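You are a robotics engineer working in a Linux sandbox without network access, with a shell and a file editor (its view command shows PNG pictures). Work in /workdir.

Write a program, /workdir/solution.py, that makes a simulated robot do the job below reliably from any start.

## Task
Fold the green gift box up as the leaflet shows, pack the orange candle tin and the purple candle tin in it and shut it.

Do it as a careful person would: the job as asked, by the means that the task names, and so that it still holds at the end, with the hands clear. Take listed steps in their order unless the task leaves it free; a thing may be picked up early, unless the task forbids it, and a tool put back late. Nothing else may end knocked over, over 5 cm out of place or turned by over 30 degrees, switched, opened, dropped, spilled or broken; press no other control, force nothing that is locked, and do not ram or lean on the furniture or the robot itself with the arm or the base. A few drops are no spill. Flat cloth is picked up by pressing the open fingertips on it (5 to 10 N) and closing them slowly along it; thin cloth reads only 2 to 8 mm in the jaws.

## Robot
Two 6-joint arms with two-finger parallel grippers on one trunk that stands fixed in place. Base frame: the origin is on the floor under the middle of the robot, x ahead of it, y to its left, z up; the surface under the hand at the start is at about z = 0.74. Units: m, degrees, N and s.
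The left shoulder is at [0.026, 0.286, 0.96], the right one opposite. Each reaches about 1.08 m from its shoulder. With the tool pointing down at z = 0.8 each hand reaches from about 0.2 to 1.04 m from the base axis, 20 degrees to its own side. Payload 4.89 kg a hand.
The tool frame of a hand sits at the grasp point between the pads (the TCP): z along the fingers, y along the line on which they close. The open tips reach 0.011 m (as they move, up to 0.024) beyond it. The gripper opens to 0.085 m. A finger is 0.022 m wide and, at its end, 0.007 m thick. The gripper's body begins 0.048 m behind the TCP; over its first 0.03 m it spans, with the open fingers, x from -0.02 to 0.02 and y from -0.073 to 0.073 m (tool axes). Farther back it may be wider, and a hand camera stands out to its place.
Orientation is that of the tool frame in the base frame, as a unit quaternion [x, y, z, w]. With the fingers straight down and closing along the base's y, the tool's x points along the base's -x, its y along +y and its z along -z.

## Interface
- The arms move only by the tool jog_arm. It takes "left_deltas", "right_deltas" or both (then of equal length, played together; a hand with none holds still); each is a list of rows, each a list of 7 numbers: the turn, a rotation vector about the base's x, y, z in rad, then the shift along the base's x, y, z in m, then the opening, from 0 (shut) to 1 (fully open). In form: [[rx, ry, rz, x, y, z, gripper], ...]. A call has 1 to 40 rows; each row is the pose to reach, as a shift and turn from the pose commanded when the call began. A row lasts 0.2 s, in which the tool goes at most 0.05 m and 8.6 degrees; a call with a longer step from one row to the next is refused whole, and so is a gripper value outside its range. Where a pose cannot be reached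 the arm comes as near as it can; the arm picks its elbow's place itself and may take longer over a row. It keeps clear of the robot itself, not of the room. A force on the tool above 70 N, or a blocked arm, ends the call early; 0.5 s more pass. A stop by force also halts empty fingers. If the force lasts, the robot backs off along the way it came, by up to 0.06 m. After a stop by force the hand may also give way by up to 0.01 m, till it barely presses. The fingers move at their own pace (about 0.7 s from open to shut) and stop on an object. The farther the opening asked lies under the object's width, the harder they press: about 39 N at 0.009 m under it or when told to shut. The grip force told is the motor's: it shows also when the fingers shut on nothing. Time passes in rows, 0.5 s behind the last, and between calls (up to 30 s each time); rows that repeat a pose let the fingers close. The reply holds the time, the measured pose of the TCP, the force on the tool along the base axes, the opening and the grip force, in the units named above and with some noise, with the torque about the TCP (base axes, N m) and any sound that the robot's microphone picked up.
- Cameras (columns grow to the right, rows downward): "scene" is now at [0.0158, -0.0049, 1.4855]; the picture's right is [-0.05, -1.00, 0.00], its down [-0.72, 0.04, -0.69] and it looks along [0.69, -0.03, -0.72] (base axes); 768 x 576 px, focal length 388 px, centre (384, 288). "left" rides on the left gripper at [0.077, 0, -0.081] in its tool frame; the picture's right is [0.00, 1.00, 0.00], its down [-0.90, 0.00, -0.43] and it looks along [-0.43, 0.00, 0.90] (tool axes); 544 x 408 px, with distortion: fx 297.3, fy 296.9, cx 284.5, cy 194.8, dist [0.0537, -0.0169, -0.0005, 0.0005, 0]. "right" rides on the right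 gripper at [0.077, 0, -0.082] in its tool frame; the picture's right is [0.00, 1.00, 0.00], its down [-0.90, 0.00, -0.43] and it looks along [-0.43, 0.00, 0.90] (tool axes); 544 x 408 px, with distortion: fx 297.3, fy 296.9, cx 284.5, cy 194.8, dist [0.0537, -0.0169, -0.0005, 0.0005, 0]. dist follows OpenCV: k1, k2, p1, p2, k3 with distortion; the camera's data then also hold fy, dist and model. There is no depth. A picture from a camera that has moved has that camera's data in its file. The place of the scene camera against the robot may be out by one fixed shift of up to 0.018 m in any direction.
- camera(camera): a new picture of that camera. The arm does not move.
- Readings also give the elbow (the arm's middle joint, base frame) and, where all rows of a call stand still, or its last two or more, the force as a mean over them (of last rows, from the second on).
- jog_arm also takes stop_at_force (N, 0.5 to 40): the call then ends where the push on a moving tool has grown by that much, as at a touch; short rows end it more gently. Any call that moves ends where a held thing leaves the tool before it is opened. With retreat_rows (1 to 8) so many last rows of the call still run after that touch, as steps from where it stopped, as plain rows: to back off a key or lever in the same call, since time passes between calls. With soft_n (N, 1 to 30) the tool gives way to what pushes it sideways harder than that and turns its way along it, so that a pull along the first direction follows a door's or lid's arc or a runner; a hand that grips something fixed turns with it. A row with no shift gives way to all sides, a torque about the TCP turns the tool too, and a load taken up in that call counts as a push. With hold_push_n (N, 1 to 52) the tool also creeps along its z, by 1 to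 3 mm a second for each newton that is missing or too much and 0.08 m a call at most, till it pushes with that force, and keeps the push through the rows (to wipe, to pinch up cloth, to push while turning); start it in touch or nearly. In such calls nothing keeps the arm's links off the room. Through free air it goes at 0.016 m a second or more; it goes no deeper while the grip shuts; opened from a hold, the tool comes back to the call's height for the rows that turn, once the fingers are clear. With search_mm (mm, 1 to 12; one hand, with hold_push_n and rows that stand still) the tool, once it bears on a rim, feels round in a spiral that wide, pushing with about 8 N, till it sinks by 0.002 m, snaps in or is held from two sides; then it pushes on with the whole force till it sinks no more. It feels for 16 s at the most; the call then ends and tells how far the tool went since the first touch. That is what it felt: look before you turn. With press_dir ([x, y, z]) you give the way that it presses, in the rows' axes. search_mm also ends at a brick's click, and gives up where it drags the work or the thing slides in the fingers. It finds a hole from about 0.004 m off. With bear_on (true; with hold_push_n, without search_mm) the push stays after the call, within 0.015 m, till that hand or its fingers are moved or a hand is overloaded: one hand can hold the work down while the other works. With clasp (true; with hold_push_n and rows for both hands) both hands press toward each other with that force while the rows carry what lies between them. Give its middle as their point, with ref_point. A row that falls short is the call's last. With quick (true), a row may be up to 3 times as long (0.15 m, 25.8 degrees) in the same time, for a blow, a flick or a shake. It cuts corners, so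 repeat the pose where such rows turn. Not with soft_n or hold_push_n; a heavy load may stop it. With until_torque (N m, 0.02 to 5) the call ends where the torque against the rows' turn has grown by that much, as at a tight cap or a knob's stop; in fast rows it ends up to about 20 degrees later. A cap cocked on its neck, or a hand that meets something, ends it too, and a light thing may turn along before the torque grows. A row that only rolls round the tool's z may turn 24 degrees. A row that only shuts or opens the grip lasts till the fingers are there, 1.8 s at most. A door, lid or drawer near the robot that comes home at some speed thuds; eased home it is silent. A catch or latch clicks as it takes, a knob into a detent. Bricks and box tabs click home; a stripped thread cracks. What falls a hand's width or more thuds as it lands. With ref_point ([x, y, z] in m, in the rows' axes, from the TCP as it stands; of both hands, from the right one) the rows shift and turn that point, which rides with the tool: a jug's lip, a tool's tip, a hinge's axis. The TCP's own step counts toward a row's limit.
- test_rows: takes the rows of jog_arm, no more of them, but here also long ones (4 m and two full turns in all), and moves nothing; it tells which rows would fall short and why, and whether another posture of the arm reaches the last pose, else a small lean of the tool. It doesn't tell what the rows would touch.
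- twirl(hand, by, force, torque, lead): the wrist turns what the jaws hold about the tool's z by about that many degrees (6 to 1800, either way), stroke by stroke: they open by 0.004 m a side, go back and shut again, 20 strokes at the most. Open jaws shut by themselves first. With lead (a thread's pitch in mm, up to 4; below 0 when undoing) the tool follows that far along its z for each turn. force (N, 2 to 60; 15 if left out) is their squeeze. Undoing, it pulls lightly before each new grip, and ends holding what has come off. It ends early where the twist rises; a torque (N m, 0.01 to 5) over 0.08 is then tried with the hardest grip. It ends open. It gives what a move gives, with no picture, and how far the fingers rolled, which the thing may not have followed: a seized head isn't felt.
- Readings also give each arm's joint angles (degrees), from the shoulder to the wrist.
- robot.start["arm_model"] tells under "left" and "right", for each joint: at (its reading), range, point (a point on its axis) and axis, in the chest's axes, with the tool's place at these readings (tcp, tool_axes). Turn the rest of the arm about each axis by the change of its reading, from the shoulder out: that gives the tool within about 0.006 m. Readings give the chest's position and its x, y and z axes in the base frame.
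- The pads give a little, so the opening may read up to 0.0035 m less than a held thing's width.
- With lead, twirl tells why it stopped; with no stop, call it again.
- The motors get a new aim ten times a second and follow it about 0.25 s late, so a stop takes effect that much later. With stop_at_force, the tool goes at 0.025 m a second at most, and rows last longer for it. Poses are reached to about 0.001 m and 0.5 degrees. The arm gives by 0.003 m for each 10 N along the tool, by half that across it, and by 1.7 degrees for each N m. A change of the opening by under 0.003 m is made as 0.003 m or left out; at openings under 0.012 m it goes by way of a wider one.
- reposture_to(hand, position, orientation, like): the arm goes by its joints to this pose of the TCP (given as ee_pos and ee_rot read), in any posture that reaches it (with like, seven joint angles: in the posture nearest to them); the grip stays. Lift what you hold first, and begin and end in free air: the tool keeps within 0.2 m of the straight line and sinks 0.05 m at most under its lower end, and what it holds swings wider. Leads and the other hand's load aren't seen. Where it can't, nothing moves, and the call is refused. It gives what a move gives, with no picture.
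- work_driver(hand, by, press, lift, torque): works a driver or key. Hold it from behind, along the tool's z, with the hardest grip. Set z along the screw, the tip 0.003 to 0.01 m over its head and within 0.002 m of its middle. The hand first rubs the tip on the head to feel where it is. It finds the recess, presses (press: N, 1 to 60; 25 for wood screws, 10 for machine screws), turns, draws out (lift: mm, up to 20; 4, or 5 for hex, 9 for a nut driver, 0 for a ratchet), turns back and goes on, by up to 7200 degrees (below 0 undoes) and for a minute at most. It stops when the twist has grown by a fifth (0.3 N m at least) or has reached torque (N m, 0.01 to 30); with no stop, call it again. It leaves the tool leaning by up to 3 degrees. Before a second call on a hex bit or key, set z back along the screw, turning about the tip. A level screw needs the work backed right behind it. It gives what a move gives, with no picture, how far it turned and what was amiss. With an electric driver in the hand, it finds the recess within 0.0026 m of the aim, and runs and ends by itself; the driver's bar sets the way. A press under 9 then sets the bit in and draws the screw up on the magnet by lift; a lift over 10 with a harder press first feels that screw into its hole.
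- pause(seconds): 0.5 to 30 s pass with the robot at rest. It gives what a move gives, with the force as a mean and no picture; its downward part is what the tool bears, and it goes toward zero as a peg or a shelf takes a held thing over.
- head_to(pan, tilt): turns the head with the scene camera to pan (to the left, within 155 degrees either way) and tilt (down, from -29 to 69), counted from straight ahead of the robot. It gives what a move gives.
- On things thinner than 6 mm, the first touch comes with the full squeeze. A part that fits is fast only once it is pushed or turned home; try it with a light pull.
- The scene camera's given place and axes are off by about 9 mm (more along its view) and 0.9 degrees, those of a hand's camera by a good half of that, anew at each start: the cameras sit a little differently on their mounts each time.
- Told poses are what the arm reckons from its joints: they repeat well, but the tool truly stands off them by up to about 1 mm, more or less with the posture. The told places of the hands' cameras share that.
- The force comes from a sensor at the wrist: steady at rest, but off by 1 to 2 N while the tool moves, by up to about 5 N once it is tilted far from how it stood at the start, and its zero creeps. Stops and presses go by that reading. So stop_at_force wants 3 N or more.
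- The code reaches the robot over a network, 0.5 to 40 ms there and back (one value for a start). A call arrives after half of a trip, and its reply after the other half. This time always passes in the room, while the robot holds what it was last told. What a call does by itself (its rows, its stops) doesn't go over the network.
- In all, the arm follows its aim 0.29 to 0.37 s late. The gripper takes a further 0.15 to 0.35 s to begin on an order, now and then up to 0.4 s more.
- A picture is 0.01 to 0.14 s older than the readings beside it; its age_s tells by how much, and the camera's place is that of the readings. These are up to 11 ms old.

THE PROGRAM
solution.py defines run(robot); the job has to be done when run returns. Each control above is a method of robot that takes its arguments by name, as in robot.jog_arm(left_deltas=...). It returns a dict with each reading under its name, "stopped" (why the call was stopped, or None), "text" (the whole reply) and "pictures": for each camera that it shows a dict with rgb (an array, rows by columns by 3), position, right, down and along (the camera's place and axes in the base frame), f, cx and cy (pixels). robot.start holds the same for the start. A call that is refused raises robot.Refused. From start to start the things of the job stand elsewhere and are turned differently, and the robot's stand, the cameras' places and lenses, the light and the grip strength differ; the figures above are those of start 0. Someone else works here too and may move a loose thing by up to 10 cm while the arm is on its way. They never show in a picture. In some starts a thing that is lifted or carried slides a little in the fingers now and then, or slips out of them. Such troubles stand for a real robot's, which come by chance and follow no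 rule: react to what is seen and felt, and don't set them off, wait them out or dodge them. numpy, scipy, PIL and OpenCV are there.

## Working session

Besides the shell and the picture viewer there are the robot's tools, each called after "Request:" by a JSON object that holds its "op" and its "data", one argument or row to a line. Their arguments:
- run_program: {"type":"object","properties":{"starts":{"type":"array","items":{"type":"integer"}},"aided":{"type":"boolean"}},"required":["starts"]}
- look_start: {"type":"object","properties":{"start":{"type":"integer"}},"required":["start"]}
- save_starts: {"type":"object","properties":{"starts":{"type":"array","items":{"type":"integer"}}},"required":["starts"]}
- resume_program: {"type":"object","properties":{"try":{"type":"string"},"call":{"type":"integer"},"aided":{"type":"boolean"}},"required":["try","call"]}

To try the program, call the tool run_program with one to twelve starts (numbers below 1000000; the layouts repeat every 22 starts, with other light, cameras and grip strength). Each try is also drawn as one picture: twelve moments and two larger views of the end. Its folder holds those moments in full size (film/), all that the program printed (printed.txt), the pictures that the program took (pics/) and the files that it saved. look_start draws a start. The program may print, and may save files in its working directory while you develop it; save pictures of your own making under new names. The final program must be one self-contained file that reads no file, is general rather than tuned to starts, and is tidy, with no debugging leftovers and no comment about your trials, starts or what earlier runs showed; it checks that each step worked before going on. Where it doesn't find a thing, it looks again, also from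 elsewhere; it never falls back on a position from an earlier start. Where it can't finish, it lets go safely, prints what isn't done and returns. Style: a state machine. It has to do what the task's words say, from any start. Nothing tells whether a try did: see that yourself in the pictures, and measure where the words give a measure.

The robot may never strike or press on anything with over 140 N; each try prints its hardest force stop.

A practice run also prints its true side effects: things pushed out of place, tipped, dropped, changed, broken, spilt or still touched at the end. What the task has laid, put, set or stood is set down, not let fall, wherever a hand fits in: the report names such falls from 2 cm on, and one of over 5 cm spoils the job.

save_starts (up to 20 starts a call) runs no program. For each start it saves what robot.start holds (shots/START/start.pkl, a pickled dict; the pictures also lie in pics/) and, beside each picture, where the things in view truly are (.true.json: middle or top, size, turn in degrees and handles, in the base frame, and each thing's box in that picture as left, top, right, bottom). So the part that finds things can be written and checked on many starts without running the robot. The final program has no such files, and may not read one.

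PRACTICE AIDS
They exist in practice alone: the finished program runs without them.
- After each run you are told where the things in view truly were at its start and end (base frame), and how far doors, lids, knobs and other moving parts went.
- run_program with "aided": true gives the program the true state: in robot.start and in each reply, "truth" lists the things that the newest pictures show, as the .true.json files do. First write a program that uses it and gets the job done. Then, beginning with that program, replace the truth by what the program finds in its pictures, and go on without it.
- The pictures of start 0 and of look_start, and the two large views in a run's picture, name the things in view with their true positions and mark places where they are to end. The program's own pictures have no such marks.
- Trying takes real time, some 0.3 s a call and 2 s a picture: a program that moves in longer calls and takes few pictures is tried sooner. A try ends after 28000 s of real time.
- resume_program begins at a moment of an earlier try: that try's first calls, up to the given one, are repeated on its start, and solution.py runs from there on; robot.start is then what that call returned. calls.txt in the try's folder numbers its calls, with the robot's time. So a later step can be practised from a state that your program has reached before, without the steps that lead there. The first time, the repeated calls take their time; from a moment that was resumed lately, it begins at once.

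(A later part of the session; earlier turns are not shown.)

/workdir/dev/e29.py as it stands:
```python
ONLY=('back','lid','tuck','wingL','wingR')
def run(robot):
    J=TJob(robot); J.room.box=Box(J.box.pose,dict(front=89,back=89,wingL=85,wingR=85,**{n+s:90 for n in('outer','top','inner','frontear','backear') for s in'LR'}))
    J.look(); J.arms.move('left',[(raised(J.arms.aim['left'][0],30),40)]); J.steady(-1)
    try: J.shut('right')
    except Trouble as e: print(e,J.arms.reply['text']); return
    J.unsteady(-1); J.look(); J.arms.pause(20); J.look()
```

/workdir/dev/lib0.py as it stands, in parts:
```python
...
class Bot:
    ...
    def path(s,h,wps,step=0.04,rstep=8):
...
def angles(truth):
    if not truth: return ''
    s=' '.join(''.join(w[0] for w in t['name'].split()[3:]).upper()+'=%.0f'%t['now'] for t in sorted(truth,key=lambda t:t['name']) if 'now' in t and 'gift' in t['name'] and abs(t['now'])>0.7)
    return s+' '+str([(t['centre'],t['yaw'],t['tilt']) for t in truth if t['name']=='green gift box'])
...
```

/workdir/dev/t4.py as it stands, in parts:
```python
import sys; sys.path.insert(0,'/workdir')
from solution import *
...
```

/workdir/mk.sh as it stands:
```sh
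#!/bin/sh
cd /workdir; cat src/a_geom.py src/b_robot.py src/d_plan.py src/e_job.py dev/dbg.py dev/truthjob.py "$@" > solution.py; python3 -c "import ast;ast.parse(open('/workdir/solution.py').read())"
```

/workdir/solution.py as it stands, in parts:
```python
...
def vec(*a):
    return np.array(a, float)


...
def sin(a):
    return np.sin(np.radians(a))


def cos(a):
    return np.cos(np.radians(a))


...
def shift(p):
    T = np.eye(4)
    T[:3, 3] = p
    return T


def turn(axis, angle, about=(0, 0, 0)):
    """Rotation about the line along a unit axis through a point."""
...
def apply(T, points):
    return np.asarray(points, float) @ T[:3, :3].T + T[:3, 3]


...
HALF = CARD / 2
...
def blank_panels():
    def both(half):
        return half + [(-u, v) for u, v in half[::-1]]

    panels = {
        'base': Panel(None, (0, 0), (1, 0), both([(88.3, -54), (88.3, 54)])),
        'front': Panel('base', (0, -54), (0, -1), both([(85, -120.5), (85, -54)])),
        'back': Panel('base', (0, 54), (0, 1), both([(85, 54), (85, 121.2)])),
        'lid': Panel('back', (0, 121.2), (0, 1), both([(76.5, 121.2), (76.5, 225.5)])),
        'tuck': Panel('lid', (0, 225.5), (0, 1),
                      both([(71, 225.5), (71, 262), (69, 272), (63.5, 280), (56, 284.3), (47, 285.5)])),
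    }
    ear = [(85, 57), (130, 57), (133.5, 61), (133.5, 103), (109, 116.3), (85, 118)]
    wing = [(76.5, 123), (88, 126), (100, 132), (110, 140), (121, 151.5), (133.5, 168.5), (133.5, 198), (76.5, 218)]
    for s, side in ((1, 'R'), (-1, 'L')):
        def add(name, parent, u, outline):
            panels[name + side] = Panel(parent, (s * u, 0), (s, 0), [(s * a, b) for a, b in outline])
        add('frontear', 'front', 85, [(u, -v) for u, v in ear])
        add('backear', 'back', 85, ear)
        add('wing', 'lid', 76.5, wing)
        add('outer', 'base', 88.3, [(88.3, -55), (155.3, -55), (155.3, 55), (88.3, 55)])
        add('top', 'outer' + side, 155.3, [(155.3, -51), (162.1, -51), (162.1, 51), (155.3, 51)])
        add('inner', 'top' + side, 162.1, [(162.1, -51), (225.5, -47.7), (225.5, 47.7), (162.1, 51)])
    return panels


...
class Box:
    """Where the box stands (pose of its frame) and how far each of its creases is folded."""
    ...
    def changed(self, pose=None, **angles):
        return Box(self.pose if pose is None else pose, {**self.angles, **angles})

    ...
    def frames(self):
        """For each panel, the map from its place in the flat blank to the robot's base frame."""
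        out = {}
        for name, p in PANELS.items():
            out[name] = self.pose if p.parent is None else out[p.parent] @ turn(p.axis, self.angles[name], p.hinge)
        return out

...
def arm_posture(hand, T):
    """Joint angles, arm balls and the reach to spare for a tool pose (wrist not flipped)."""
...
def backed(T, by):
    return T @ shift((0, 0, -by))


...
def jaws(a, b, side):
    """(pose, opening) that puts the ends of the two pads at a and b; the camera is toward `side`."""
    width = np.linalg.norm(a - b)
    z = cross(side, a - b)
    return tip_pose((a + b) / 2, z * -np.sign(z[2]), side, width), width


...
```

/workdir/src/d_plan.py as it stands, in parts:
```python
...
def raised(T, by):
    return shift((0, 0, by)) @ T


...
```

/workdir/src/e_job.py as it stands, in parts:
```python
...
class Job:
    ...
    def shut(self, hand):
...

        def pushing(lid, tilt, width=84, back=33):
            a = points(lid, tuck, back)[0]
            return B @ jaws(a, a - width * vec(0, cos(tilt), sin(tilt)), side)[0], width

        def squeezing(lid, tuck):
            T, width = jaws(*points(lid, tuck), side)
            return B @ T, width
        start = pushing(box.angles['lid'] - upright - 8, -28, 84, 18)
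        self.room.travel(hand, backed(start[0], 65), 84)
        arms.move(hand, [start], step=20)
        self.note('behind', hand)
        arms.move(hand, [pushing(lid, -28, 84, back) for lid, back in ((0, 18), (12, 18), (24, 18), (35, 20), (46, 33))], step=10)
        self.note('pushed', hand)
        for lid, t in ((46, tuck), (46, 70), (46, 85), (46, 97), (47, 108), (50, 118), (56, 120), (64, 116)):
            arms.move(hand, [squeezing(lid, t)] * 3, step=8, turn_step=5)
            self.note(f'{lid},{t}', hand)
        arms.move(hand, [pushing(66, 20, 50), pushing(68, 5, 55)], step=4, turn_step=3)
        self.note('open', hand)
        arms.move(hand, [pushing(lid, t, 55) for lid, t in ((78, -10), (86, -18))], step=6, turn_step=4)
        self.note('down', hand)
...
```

Request:
{"op": "resume_program", "data": {
  "try": "044_start10",
  "call": 235,
  "aided": true
}}

```text
start 10: the program ran to its end; ended at 628 s after 8 calls; force stops 0; side effects: gift box left roll is still touched; candle tin was let fall 5 cm into its place; picture: runs/047_start10/film.png
truly, at the start (base frame, m): green gift box middle [0.75, -0.037, 0.741], turned -88.0 degrees; candle tin middle [0.921, 0.158, 0.751], turned 178.0 degrees; green gift box inside top [0.754, -0.037, 0.743], turned -88.0 degrees; candle tin middle [0.765, -0.329, 0.751], turned -92.0 degrees; green gift box left inner wall middle [0.744, 0.158, 0.741], turned to 0.0 degrees (shut 90.0, open 0.0); green gift box left front ear middle [0.661, 0.069, 0.741], turned to -0.0 degrees (shut 90.0, open 0.0); green gift box left wall top middle [0.745, 0.121, 0.741], turned to 0.0 degrees (shut 90.0, open 0.0); green gift box left outer wall middle [0.746, 0.085, 0.741], turned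 to -0.0 degrees (shut 90.0, open 0.0); dome nut middle [0.675, -0.655, 0.758], turned -90.0 degrees; green gift box left back ear middle [0.833, 0.074, 0.741], turned to 0.0 degrees (shut 90.0, open 0.0); green gift box front wall middle [0.663, -0.04, 0.741], turned to 0.0 degrees (shut 90.0, open 0.0); green gift box back wall middle [0.838, -0.035, 0.741], turned to -0.0 degrees (shut 90.0, open 0.0); green gift box left lid wing middle [0.92, 0.07, 0.741], turned to 0.0 degrees (shut 90.0, open 0.0); new cartridge middle [0.773, -0.635, 0.774], turned -90.0 degrees
truly, at the end (base frame, m): green gift box middle [0.672, 0.001, 0.741], turned -89.0 degrees; candle tin middle [0.921, 0.157, 0.751], turned 177.0 degrees; green gift box inside top [0.676, 0.001, 0.743], turned -89.0 degrees; candle tin middle [0.662, -0.015, 0.754], turned -92.0 degrees; green gift box left wall top middle [0.671, 0.086, 0.809], turned to 87.3 degrees (shut 90.0, open 0.0); green gift box left outer wall middle [0.671, 0.089, 0.775], turned to 89.9 degrees (shut 90.0, open 0.0); green gift box left inner wall middle [0.671, 0.082, 0.776], turned to 92.1 degrees (shut 90.0, open 0.0); green gift box left lid wing middle [0.699, 0.081, 0.86], turned to 84.4 degrees (shut 90.0, open 0.0); green gift box tuck flap middle [0.699, 0.001, 0.931], turned to 52.7 degrees (shut 90.0, open 0.0); green gift box front wall middle [0.618, 0.0, 0.775], turned to 89.5 degrees (shut 90.0, open 0.0); green gift box lid middle [0.725, 0.001, 0.861], turned to 1.5 degrees (shut 90.0, open 0.0); green gift box back wall middle [0.726, 0.001, 0.775], turned to 89.9 degrees (shut 90.0, open 0.0); green gift box right lid wing middle [0.701, -0.078, 0.86], turned to 84.5 degrees (shut 90.0, open 0.0);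 green gift box right wall top middle [0.673, -0.084, 0.809], turned to 80.2 degrees (shut 90.0, open 0.0); green gift box right inner wall middle [0.673, -0.081, 0.777], turned to 99.1 degrees (shut 90.0, open 0.0); green gift box right front ear middle [0.643, -0.085, 0.774], turned to 89.5 degrees (shut 90.0, open 0.0)
truly, parts that move: green gift box left inner wall turns from 90 (shut) to 0 (open) degrees: 0 at the start, 0 to 92.1 on the way, 92.1 at the end; green gift box left front ear turns from 90 (shut) to 0 (open) degrees: -0 at the start, -0 to -0 on the way, -0 at the end; green gift box left wall top turns from 90 (shut) to 0 (open) degrees: 0 at the start, 0 to 87.3 on the way, 87.3 at the end; green gift box left outer wall turns from 90 (shut) to 0 (open) degrees: -0 at the start, -0 to 90.1 on the way, 89.9 at the end; green gift box left back ear turns from 90 (shut) to 0 (open) degrees: 0 at the start, 0 to 0 on the way, 0 at the end; green gift box front wall turns from 90 (shut) to 0 (open) degrees: 0 at the start, 0 to 89.5 on the way, 89.5 at the end; green gift box back wall turns from 90 (shut) to 0 (open) degrees: -0 at the start, -0 to 89.9 on the way, 89.9 at the end; green gift box left lid wing turns from 90 (shut) to 0 (open) degrees: 0 at the start, 0 to 84.4 on the way, 84.4 at the end
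look | back90 wingL84 lid2 wingR84 tuck53 @673,1,741 y-90 t0 
   !! 617.8 stopped in row 1 (left hand): the held thing left the tool; the commanded pose is now the measured one
steady l[-93 -20  66] F[ 1 -3 16] w40 | back90 wingL84 lid2 wingR84 tuck53 @672,1,741 y-89 t0 
a hand did not get where it was sent time_s: 627.6
left_ee_pos: [0.6526, 0.1022, 0.8278]
left_ee_rot: [0.694, 0.697, -0.125, 0.127]
left_wrist_force: [-4.1, -0.6, 19.6]
left_still pressing with: 20
left_ft_torque: [-0.09, 0.16, -0.08]
left_grip_width: 0.04
left_gripper_force: 4.9
left_joint angles: [9.3, 33.5, 0.0, 99.3, 136.4, 69.7, -79.8]
left_elbow: [0.2911, 0.3749, 1.314]
right_ee_pos: [0.7229, -0.0213, 0.9835]
right_ee_rot: [-0.667, 0.711, 0.151, -0.165]
right_wrist_force: [0.4, -0.8, 1.2]
right_ft_torque: [0.06, -0.01, -0.06]
right_grip_width: 0.0851
right_gripper_force: 0.1
right_joint angles: [18.6, 67.8, 0.0, 4.1, 47.0, 82.3, -69.4]
right_elbow: [0.431, -0.2879, 1.1209]
right hand out of reach, approached as far as the arm can: row 17 (row 17: joint 3 at its end (1 is at the shoulder); short by 0.027 m and 5.0 degrees)
right joints allow a turn about the tool's z of: [240.0, -100.0]
chest position: [-0.0003, -0.0, 0.96]
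chest axes: [[1.0, 0.0001, 0.0005], [-0.0001, 1.0, 0.0001], [-0.0005, -0.0001, 1.0]]
head pan, tilt: [-11.3, 48.8]
```

```bash
cd /workdir; cat > dev/t5.py <<'E'
import sys; sys.path.insert(0,'/workdir')
from solution import *
FOLD=dict(front=89,back=90,wingL=85,wingR=85,tuck=53,**{n+s:90 for n in('outer','top','inner','frontear','backear') for s in'LR'})
for x,y in((660,0),(720,0),(760,0),(720,-70),(760,-70),(760,-120)):
    box=Box(shift((x,y,741.45))@turn(Z,-90),FOLD); B=box.pose
    def pushing(lid,tilt,back):
        a=apply(box.changed(np.eye(4),lid=lid).frames['lid'],(0,225.5-back,-HALF))
        return B@jaws(a,a-84*vec(0,cos(tilt),sin(tilt)),X)[0]
    m=lambda T:int(arm_posture('right',T)[2])
    print((x,y),'approach',[m(backed(pushing(-8,t,14),60)) for t in(0,-10,-20)],'start',[m(pushing(-8,t,14)) for t in(0,-10,-20)],'46',[m(pushing(46,t,28)) for t in(-10,-20,-30)],'88',[m(pushing(88,t,33)) for t in(0,-10,-20)])
E
python3 dev/t5.py
```

```text
(660, 0) approach [127, 76, 24] start [147, 104, 59] 46 [169, 126, 83] 88 [235, 195, 152]
(720, 0) approach [79, 27, -25] start [98, 54, 9] 46 [120, 76, 32] 88 [187, 145, 102]
(760, 0) approach [46, -6, -59] start [64, 19, -25] 46 [86, 42, -2] 88 [154, 111, 67]
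(720, -70) approach [112, 57, 2] start [131, 85, 38] 46 [154, 108, 62] 88 [225, 181, 135]
(760, -70) approach [78, 22, -32] start [96, 50, 3] 46 [119, 73, 26] 88 [190, 145, 99]
(760, -120) approach [97, 41, -15] start [116, 69, 20] 46 [140, 92, 45] 88 [212, 167, 119]
```

```bash
cd /workdir; python3 - <<'E'
s=open('src/e_job.py').read()
s=s.replace("pushing(box.angles['lid'] - upright - 8, -28, 84, 18)","pushing(box.angles['lid'] - upright - 8, -10, 84, 15)")
s=s.replace("[pushing(lid, -28, 84, back) for lid, back in ((0, 18), (12, 18), (24, 18), (35, 20), (46, 33))]","[pushing(lid, tilt, 84, back) for lid, tilt, back in (\n            (0, -10, 15), (12, -12, 15), (24, -15, 15), (35, -20, 16), (46, -24, 20), (46, -24, 33))]")
s=s.replace("backed(start[0], 65), 84)","raised(start[0], 60), 84)")
open('src/e_job.py','w').write(s)
E
./mk.sh dev/e29.py
```

```text
(no output)
```

Request:
{"op": "resume_program", "data": {
  "try": "044_start10",
  "call": 235,
  "aided": true
}}

```text
start 10: the program ran to its end; ended at 700 s after 29 calls; force stops 0; side effects: candle tin was let fall 5 cm into its place; picture: runs/048_start10/film.png
truly, at the start (base frame, m): green gift box middle [0.75, -0.037, 0.741], turned -88.0 degrees; candle tin middle [0.921, 0.158, 0.751], turned 178.0 degrees; green gift box inside top [0.754, -0.037, 0.743], turned -88.0 degrees; candle tin middle [0.765, -0.329, 0.751], turned -92.0 degrees; green gift box left inner wall middle [0.744, 0.158, 0.741], turned to 0.0 degrees (shut 90.0, open 0.0); green gift box left front ear middle [0.661, 0.069, 0.741], turned to -0.0 degrees (shut 90.0, open 0.0); green gift box left wall top middle [0.745, 0.121, 0.741], turned to 0.0 degrees (shut 90.0, open 0.0); green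 gift box left outer wall middle [0.746, 0.085, 0.741], turned to -0.0 degrees (shut 90.0, open 0.0); dome nut middle [0.675, -0.655, 0.758], turned -90.0 degrees; green gift box left back ear middle [0.833, 0.074, 0.741], turned to 0.0 degrees (shut 90.0, open 0.0); green gift box front wall middle [0.663, -0.04, 0.741], turned to 0.0 degrees (shut 90.0, open 0.0); green gift box back wall middle [0.838, -0.035, 0.741], turned to -0.0 degrees (shut 90.0, open 0.0); green gift box left lid wing middle [0.92, 0.07, 0.741], turned to 0.0 degrees (shut 90.0, open 0.0); new cartridge middle [0.773, -0.635, 0.774], turned -90.0 degrees
truly, at the end (base frame, m): green gift box middle [0.671, 0.0, 0.741], turned -90.0 degrees; candle tin middle [0.921, 0.157, 0.751], turned 177.0 degrees; candle tin middle [0.661, -0.015, 0.754], turned -92.0 degrees; green gift box left wall top middle [0.672, 0.086, 0.809], turned to 88.5 degrees (shut 90.0, open 0.0); green gift box right wall top middle [0.671, -0.085, 0.809], turned to 80.2 degrees (shut 90.0, open 0.0); green gift box right front ear middle [0.641, -0.085, 0.774], turned to 89.5 degrees (shut 90.0, open 0.0); green gift box left outer wall middle [0.672, 0.089, 0.775], turned to 89.6 degrees (shut 90.0, open 0.0); dome nut middle [0.675, -0.655, 0.758], turned -90.0 degrees; green gift box right outer wall middle [0.671, -0.088, 0.775], turned to 89.7 degrees (shut 90.0, open 0.0); green gift box left inner wall middle [0.672, 0.082, 0.776], turned to 91.7 degrees (shut 90.0, open 0.0); green gift box left lid wing middle [0.673, 0.078, 0.782], turned to 88.3 degrees (shut 90.0, open 0.0); green gift box right inner wall middle [0.671, -0.081, 0.777], turned to 99.1 degrees (shut 90.0, open 0.0); green gift box right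 lid wing middle [0.673, -0.077, 0.781], turned to 89.1 degrees (shut 90.0, open 0.0); green gift box right back ear middle [0.701, -0.085, 0.773], turned to 89.5 degrees (shut 90.0, open 0.0); new cartridge middle [0.773, -0.635, 0.774], turned -90.0 degrees
truly, parts that move: green gift box left inner wall turns from 90 (shut) to 0 (open) degrees: 0 at the start, 0 to 92.1 on the way, 91.7 at the end; green gift box left front ear turns from 90 (shut) to 0 (open) degrees: -0 at the start, -0 to -0 on the way, -0 at the end; green gift box left wall top turns from 90 (shut) to 0 (open) degrees: 0 at the start, 0 to 88.5 on the way, 88.5 at the end; green gift box left outer wall turns from 90 (shut) to 0 (open) degrees: -0 at the start, -0 to 90 on the way, 89.6 at the end; green gift box left back ear turns from 90 (shut) to 0 (open) degrees: 0 at the start, 0 to 0 on the way, 0 at the end; green gift box front wall turns from 90 (shut) to 0 (open) degrees: 0 at the start, 0 to 89.5 on the way, 89.3 at the end; green gift box back wall turns from 90 (shut) to 0 (open) degrees: -0 at the start, -0 to 91.1 on the way, 91.1 at the end; green gift box left lid wing turns from 90 (shut) to 0 (open) degrees: 0 at the start, 0 to 88.3 on the way, 88.3 at the end
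look | back90 wingL84 lid2 wingR84 tuck53 @673,1,741 y-90 t0 
   !! 617.9 stopped in row 1 (left hand): the held thing left the tool; the commanded pose is now the measured one
steady l[-93 -19  66] F[ 1 -2 16] w40 | back90 wingL84 lid2 wingR84 tuck53 @672,1,741 y-89 t0 
behind r[  0  25 164] F[1 0 1] w85 | back90 wingL84 lid2 wingR84 tuck53 @672,1,741 y-89 t0 
pushed r[  0 -34 137] F[-1  1  3] w85 | back91 wingL88 lid40 wingR88 tuck52 @672,1,741 y-90 t0 
46,52.7 r[  0 -24 127] F[-1 -1  1] w60 | back91 wingL88 lid42 wingR88 tuck61 @671,0,741 y-90 t0 
46,70 r[  0 -23 123] F[ 1 -1  2] w55 | back91 wingL88 lid44 wingR88 tuck73 @671,0,741 y-90 t0 
46,85 r[  0 -21 119] F[ 0 -2  2] w51 | back91 wingL88 lid45 wingR88 tuck86 @671,0,741 y-90 t0 
46,97 r[  0 -19 117] F[ 0 -3  3] w46 | back91 wingL88 lid46 wingR88 tuck98 @671,0,741 y-90 t0 
47,108 r[  0 -17 114] F[ 0 -3  3] w42 | back90 wingL88 lid47 wingR88 tuck109 @671,0,741 y-90 t0 
50,118 r[  0 -17 109] F[-1 -2  3] w37 | back90 wingL88 lid47 wingR88 tuck118 @671,0,741 y-90 t0 
56,120 r[  0 -19 102] F[ 0 -1  3] w36 | back90 wingL88 lid52 wingR88 tuck122 @671,0,741 y-90 t0 
64,116 r[  0 -25  91] F[ 0 -1  3] w37 | back90 wingL88 lid61 wingR88 tuck120 @671,0,741 y-90 t0 
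open r[  0 -38  93] F[0 1 0] w55 | back91 wingL88 lid64 wingR89 tuck106 @671,0,741 y-90 t0 
down r[  0 -42  83] F[0 0 3] w55 | back91 wingL88 lid84 wingR89 tuck95 @671,0,741 y-90 t0 
   !! 651.2 stopped in row 6 (right hand): the force on the tool changed by as much as was asked; the commanded pose now l
home r[  0 -40  74] F[1 1 3] w55 | back91 wingL88 lid91 wingR89 tuck88 @671,0,741 y-90 t0 stopped in row 6 (righ
held r[  0 -41  74] F[-2  1  4] w55 | back91 wingL88 lid91 wingR89 tuck88 @671,0,741 y-90 t0 
off r[  0 -42 103] F[ 1 -1 -1] w55 | back91 wingL88 lid91 wingR89 tuck88 @671,0,741 y-90 t0 
look | wingL88 wingR89 @671,0,741 y-90 t0 
look | wingL88 wingR89 @671,0,741 y-90 t0
```

```bash
cd /workdir; ls runs/048_start10/pics | tail -4; python3 - <<'E'
import cv2,glob
f=sorted(glob.glob('/workdir/runs/048_start10/pics/*scene.png'))[-1]
im=cv2.imread(f); cv2.imwrite('/workdir/pics/end48.png',cv2.resize(im[170:370,170:440],None,fx=3.5,fy=3.5,interpolation=cv2.INTER_CUBIC))
E
```

```text
313_scene.json
313_scene.png
315_scene.json
315_scene.png
```

View /workdir/pics/end48.png

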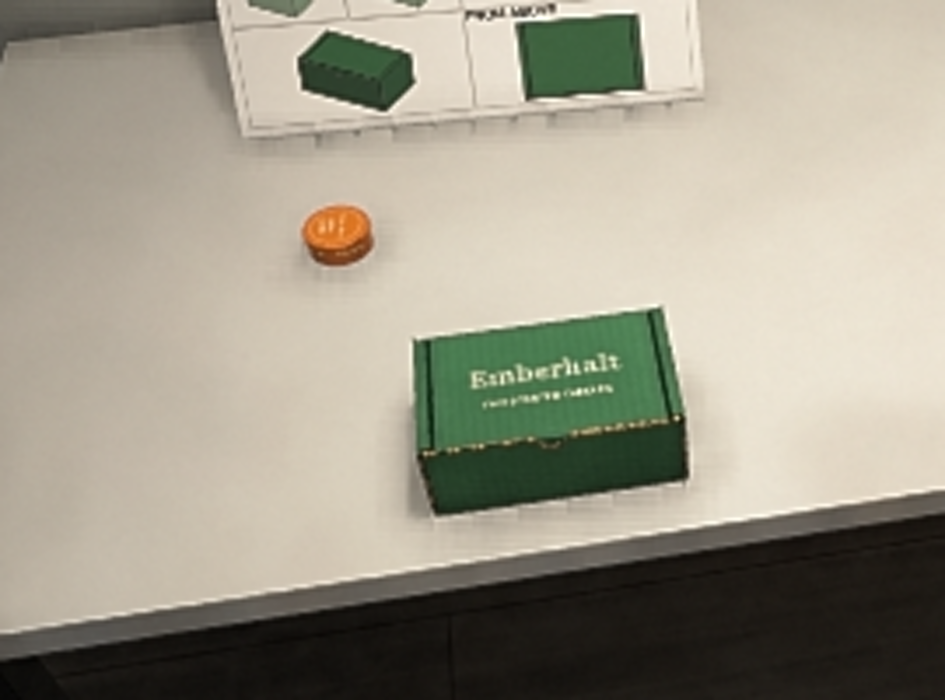

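```bash
cd /workdir; cat dev/mont.py dev/g2.py; python3 dev/mont.py pics/m_all.png 4 0.5 $(for i in 0 1 2 3 4 5 6 7 8 9 11 12 13 16 27 38; do echo shots/$i/pics/000_scene.png; done); python3 - <<'E'
import json,pickle
for i in range(22):
    t=json.load(open(f'/workdir/shots/{i}/pics/000_scene.true.json'))['things']
    s=pickle.load(open(f'/workdir/shots/{i}/start.pkl','rb'))
    b=[x for x in t if x['name']=='green gift box']
    print(i,[(x['centre'][:2],x['yaw'],x['size']) for x in b],[x['centre'][:2] for x in t if x['name']=='candle tin'],'others y>',max([x['centre'][1] for x in t if 'gift' not in x['name'] and 'candle' not in x['name']] or [0]),s.get('head pan, tilt'))
E
```

```text
import sys
from PIL import Image, ImageDraw
out=sys.argv[1]; cols=int(sys.argv[2]); sc=float(sys.argv[3]); fs=sys.argv[4:]
ims=[Image.open(f).convert('RGB') for f in fs]
ims=[m.resize((int(m.width*sc),int(m.height*sc)),Image.LANCZOS) for m in ims]
w=max(m.width for m in ims); h=max(m.height for m in ims)
W=Image.new('RGB',(w*cols,h*((len(ims)+cols-1)//cols)))
for i,m in enumerate(ims):
    ImageDraw.Draw(m).text((4,4),fs[i].split('/')[-1],fill=(255,255,0)); W.paste(m,((i%cols)*w,(i//cols)*h))
W.save(out)
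import pickle,numpy as np,cv2
out=pickle.load(open('runs/017_start10/views.pkl','rb'))
def proj(p,X):
    d=X-p['position']; x=d@p['right']/(d@p['along']); y=d@p['down']/(d@p['along'])
    k1,k2,p1,p2,k3=p['dist']; r=x*x+y*y; g=1+k1*r+k2*r*r
    return p['f']*(x*g+2*p1*x*y+p2*(r+2*x*x))+p['cx'],p['fy']*(y*g+p1*(r+2*y*y)+2*p2*x*y)+p['cy']
a=np.radians(-88.2); B=np.array([[np.cos(a),-np.sin(a),0],[np.sin(a),np.cos(a),0],[0,0,1]]); c=np.array([0.75,-0.037,0.74])
def rect(p,u0,u1,v0,v1,s):
    u,v=np.meshgrid(np.arange(u0,u1,1/s),np.arange(v1,v0,-1/s))
    X=c+np.stack([u,v,0*u+2.9],-1)@B.T/1000
    x,y=proj(p,X); im=cv2.remap(p['rgb'],x.astype('f4'),y.astype('f4'),cv2.INTER_CUBIC)
    im=(255*(im/255.)**0.6).astype('u1')
    for k in range(int(np.ceil(u0/20))*20,u1,20):
        cv2.line(im,(int((k-u0)*s),0),(int((k-u0)*s),8),(255,0,0),1); cv2.putText(im,str(k),(int((k-u0)*s)+2,20),0,0.35,(255,0,0))
        for j in range(int(np.ceil(v0/20))*20,v1,20): cv2.circle(im,(int((k-u0)*s),int((v1-j)*s)),1,(255,0,0),-1)
    for j in range(int(np.ceil(v0/20))*20,v1,20): cv2.putText(im,str(j),(2,int((v1-j)*s)+4),0,0.35,(255,0,0))
    return im
if __name__=='__main__':
    A=rect(out[1][1],-20,240,-130,130,2.6); Bm=rect(out[3][1],-20,160,40,300,2.6)
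    cv2.imwrite('pics/m1.png',np.hstack([A,Bm])[...,::-1])
0 [([0.752, -0.037], -53.0, [0.176, 0.108, 0.003])] [[0.816, 0.269], [0.738, -0.296]] others y> -0.585 [-2.8, 46.0]
1 [([0.75, 0.085], -76.0, [0.176, 0.108, 0.003])] [[0.807, 0.356], [0.661, -0.201]] others y> 0 [5.5, 46.4]
2 [([0.822, 0.108], 41.0, [0.176, 0.108, 0.003])] [[0.776, 0.449], [0.706, -0.179]] others y> 0 [10.1, 45.3]
3 [([0.758, 0.173], -108.0, [0.176, 0.108, 0.003])] [[0.741, 0.489], [0.892, -0.168]] others y> 0 [14.9, 36.3]
4 [([0.767, -0.001], -67.0, [0.176, 0.108, 0.003])] [[0.948, 0.247], [0.82, -0.33]] others y> 0 [-9.4, 46.1]
5 [([0.754, -0.139], -66.0, [0.176, 0.108, 0.003])] [[0.773, 0.304], [0.984, -0.43]] others y> 0 [-2.2, 41.8]
6 [([0.715, 0.026], -71.0, [0.176, 0.108, 0.003])] [[0.765, 0.252], [0.813, -0.293]] others y> 0 [0.2, 45.5]
7 [([0.754, -0.033], -95.0, [0.176, 0.108, 0.003])] [[0.741, 0.274], [0.908, -0.251]] others y> -0.585 [1.5, 43.4]
8 [([0.739, 0.098], -103.0, [0.176, 0.108, 0.003])] [[0.82, 0.366], [0.905, -0.12]] others y> -0.605 [7.1, 44.1]
9 [([0.762, 0.076], -57.0, [0.176, 0.108, 0.003])] [[0.976, 0.407], [0.968, -0.136]] others y> 0 [-0.6, 32.9]
10 [([0.75, -0.037], -88.0, [0.176, 0.108, 0.003])] [[0.921, 0.158], [0.765, -0.329]] others y> -0.635 [-11.3, 48.8]
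11 [([0.769, 0.164], -83.0, [0.176, 0.108, 0.003])] [[0.852, 0.546], [0.982, -0.011]] others y> 0 [8.8, 41.8]
12 [([0.766, -0.019], -82.0, [0.176, 0.108, 0.003])] [[0.929, 0.226], [0.708, -0.274]] others y> -0.585 [-12.7, 38.2]
13 [([0.75, -0.039], -69.0, [0.176, 0.108, 0.003])] [[0.781, 0.218], [1.015, -0.314]] others y> 0 [-1.4, 41.7]
14 [([0.755, 0.064], -82.0, [0.176, 0.108, 0.003])] [[0.716, 0.379], [0.816, -0.259]] others y> -0.485 [6.8, 45.4]
15 [([0.763, 0.019], -59.0, [0.176, 0.108, 0.003])] [[0.698, 0.341], [0.78, -0.218]] others y> -0.585 [5.4, 45.2]
16 [([0.853, -0.036], 56.0, [0.176, 0.108, 0.003])] [[0.839, 0.292], [0.727, -0.345]] others y> 0 [0.1, 43.0]
17 [([0.744, -0.087], -118.0, [0.176, 0.108, 0.003])] [[0.748, 0.312], [0.883, -0.348]] others y> -0.685 [-2.1, 43.8]
18 [([0.74, 0.087], -88.0, [0.176, 0.108, 0.003])] [[0.872, 0.237], [0.713, -0.228]] others y> 0 [0.5, 45.3]
19 [([0.773, -0.051], -57.0, [0.176, 0.108, 0.003])] [[0.73, 0.323], [0.736, -0.313]] others y> -0.635 [0.3, 44.6]
20 [([0.782, -0.012], -49.0, [0.176, 0.108, 0.003])] [[0.751, 0.232], [0.675, -0.253]] others y> -0.535 [-2.0, 45.1]
21 [([0.778, 0.124], -136.0, [0.176, 0.108, 0.003])] [[0.802, 0.416], [0.748, -0.229]] others y> 0 [3.5, 44.8]
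```

View /workdir/pics/m_all.png

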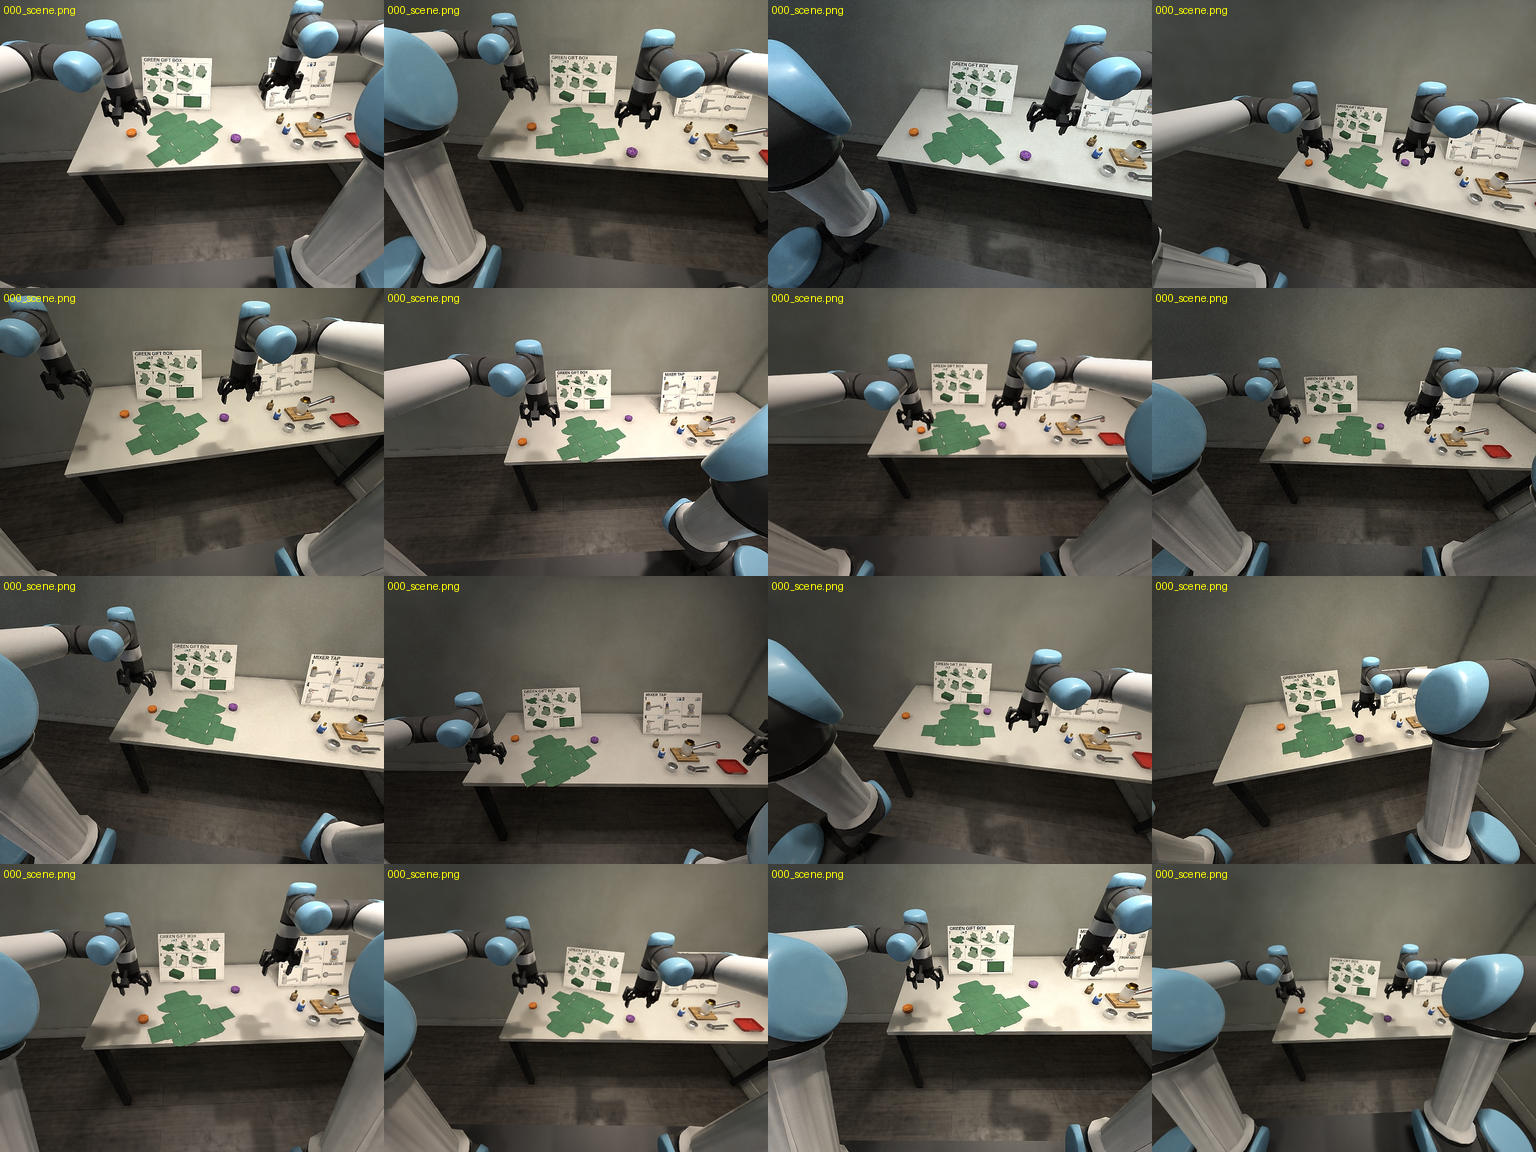

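```bash
cd /workdir; cat > dev/g4.py <<'E'
import pickle,numpy as np,cv2
ims=[]
for i in (2,3,5,9,11,13,14,16,18,20,21,6):
    p=pickle.load(open(f'shots/{i}/start.pkl','rb'))['pictures']['scene']
    y,x=np.meshgrid(np.arange(700,-700,-2.75),np.arange(1200,450,-2.75))
    d=np.stack([x,y,0*x+740],-1)/1000-p['position']
    u=p['f']*(d@p['right'])/(d@p['along'])+p['cx']; v=p['f']*(d@p['down'])/(d@p['along'])+p['cy']
    im=cv2.remap(p['rgb'],u.astype('f4'),v.astype('f4'),cv2.INTER_LINEAR)
    for a in range(500,1200,100):
        for b in range(-600,700,100): cv2.circle(im,(int((700-b)/2.75),int((1200-a)/2.75)),2 if b==0 or a==1000 else 1,(255,0,0),-1)
    cv2.putText(im,str(i),(5,15),0,0.5,(255,255,0)); ims.append(im)
cv2.imwrite('pics/top.png',np.vstack([np.hstack(ims[k:k+3]) for k in range(0,12,3)])[...,::-1])
E
python3 dev/g4.py
```

```text
(no output)
```

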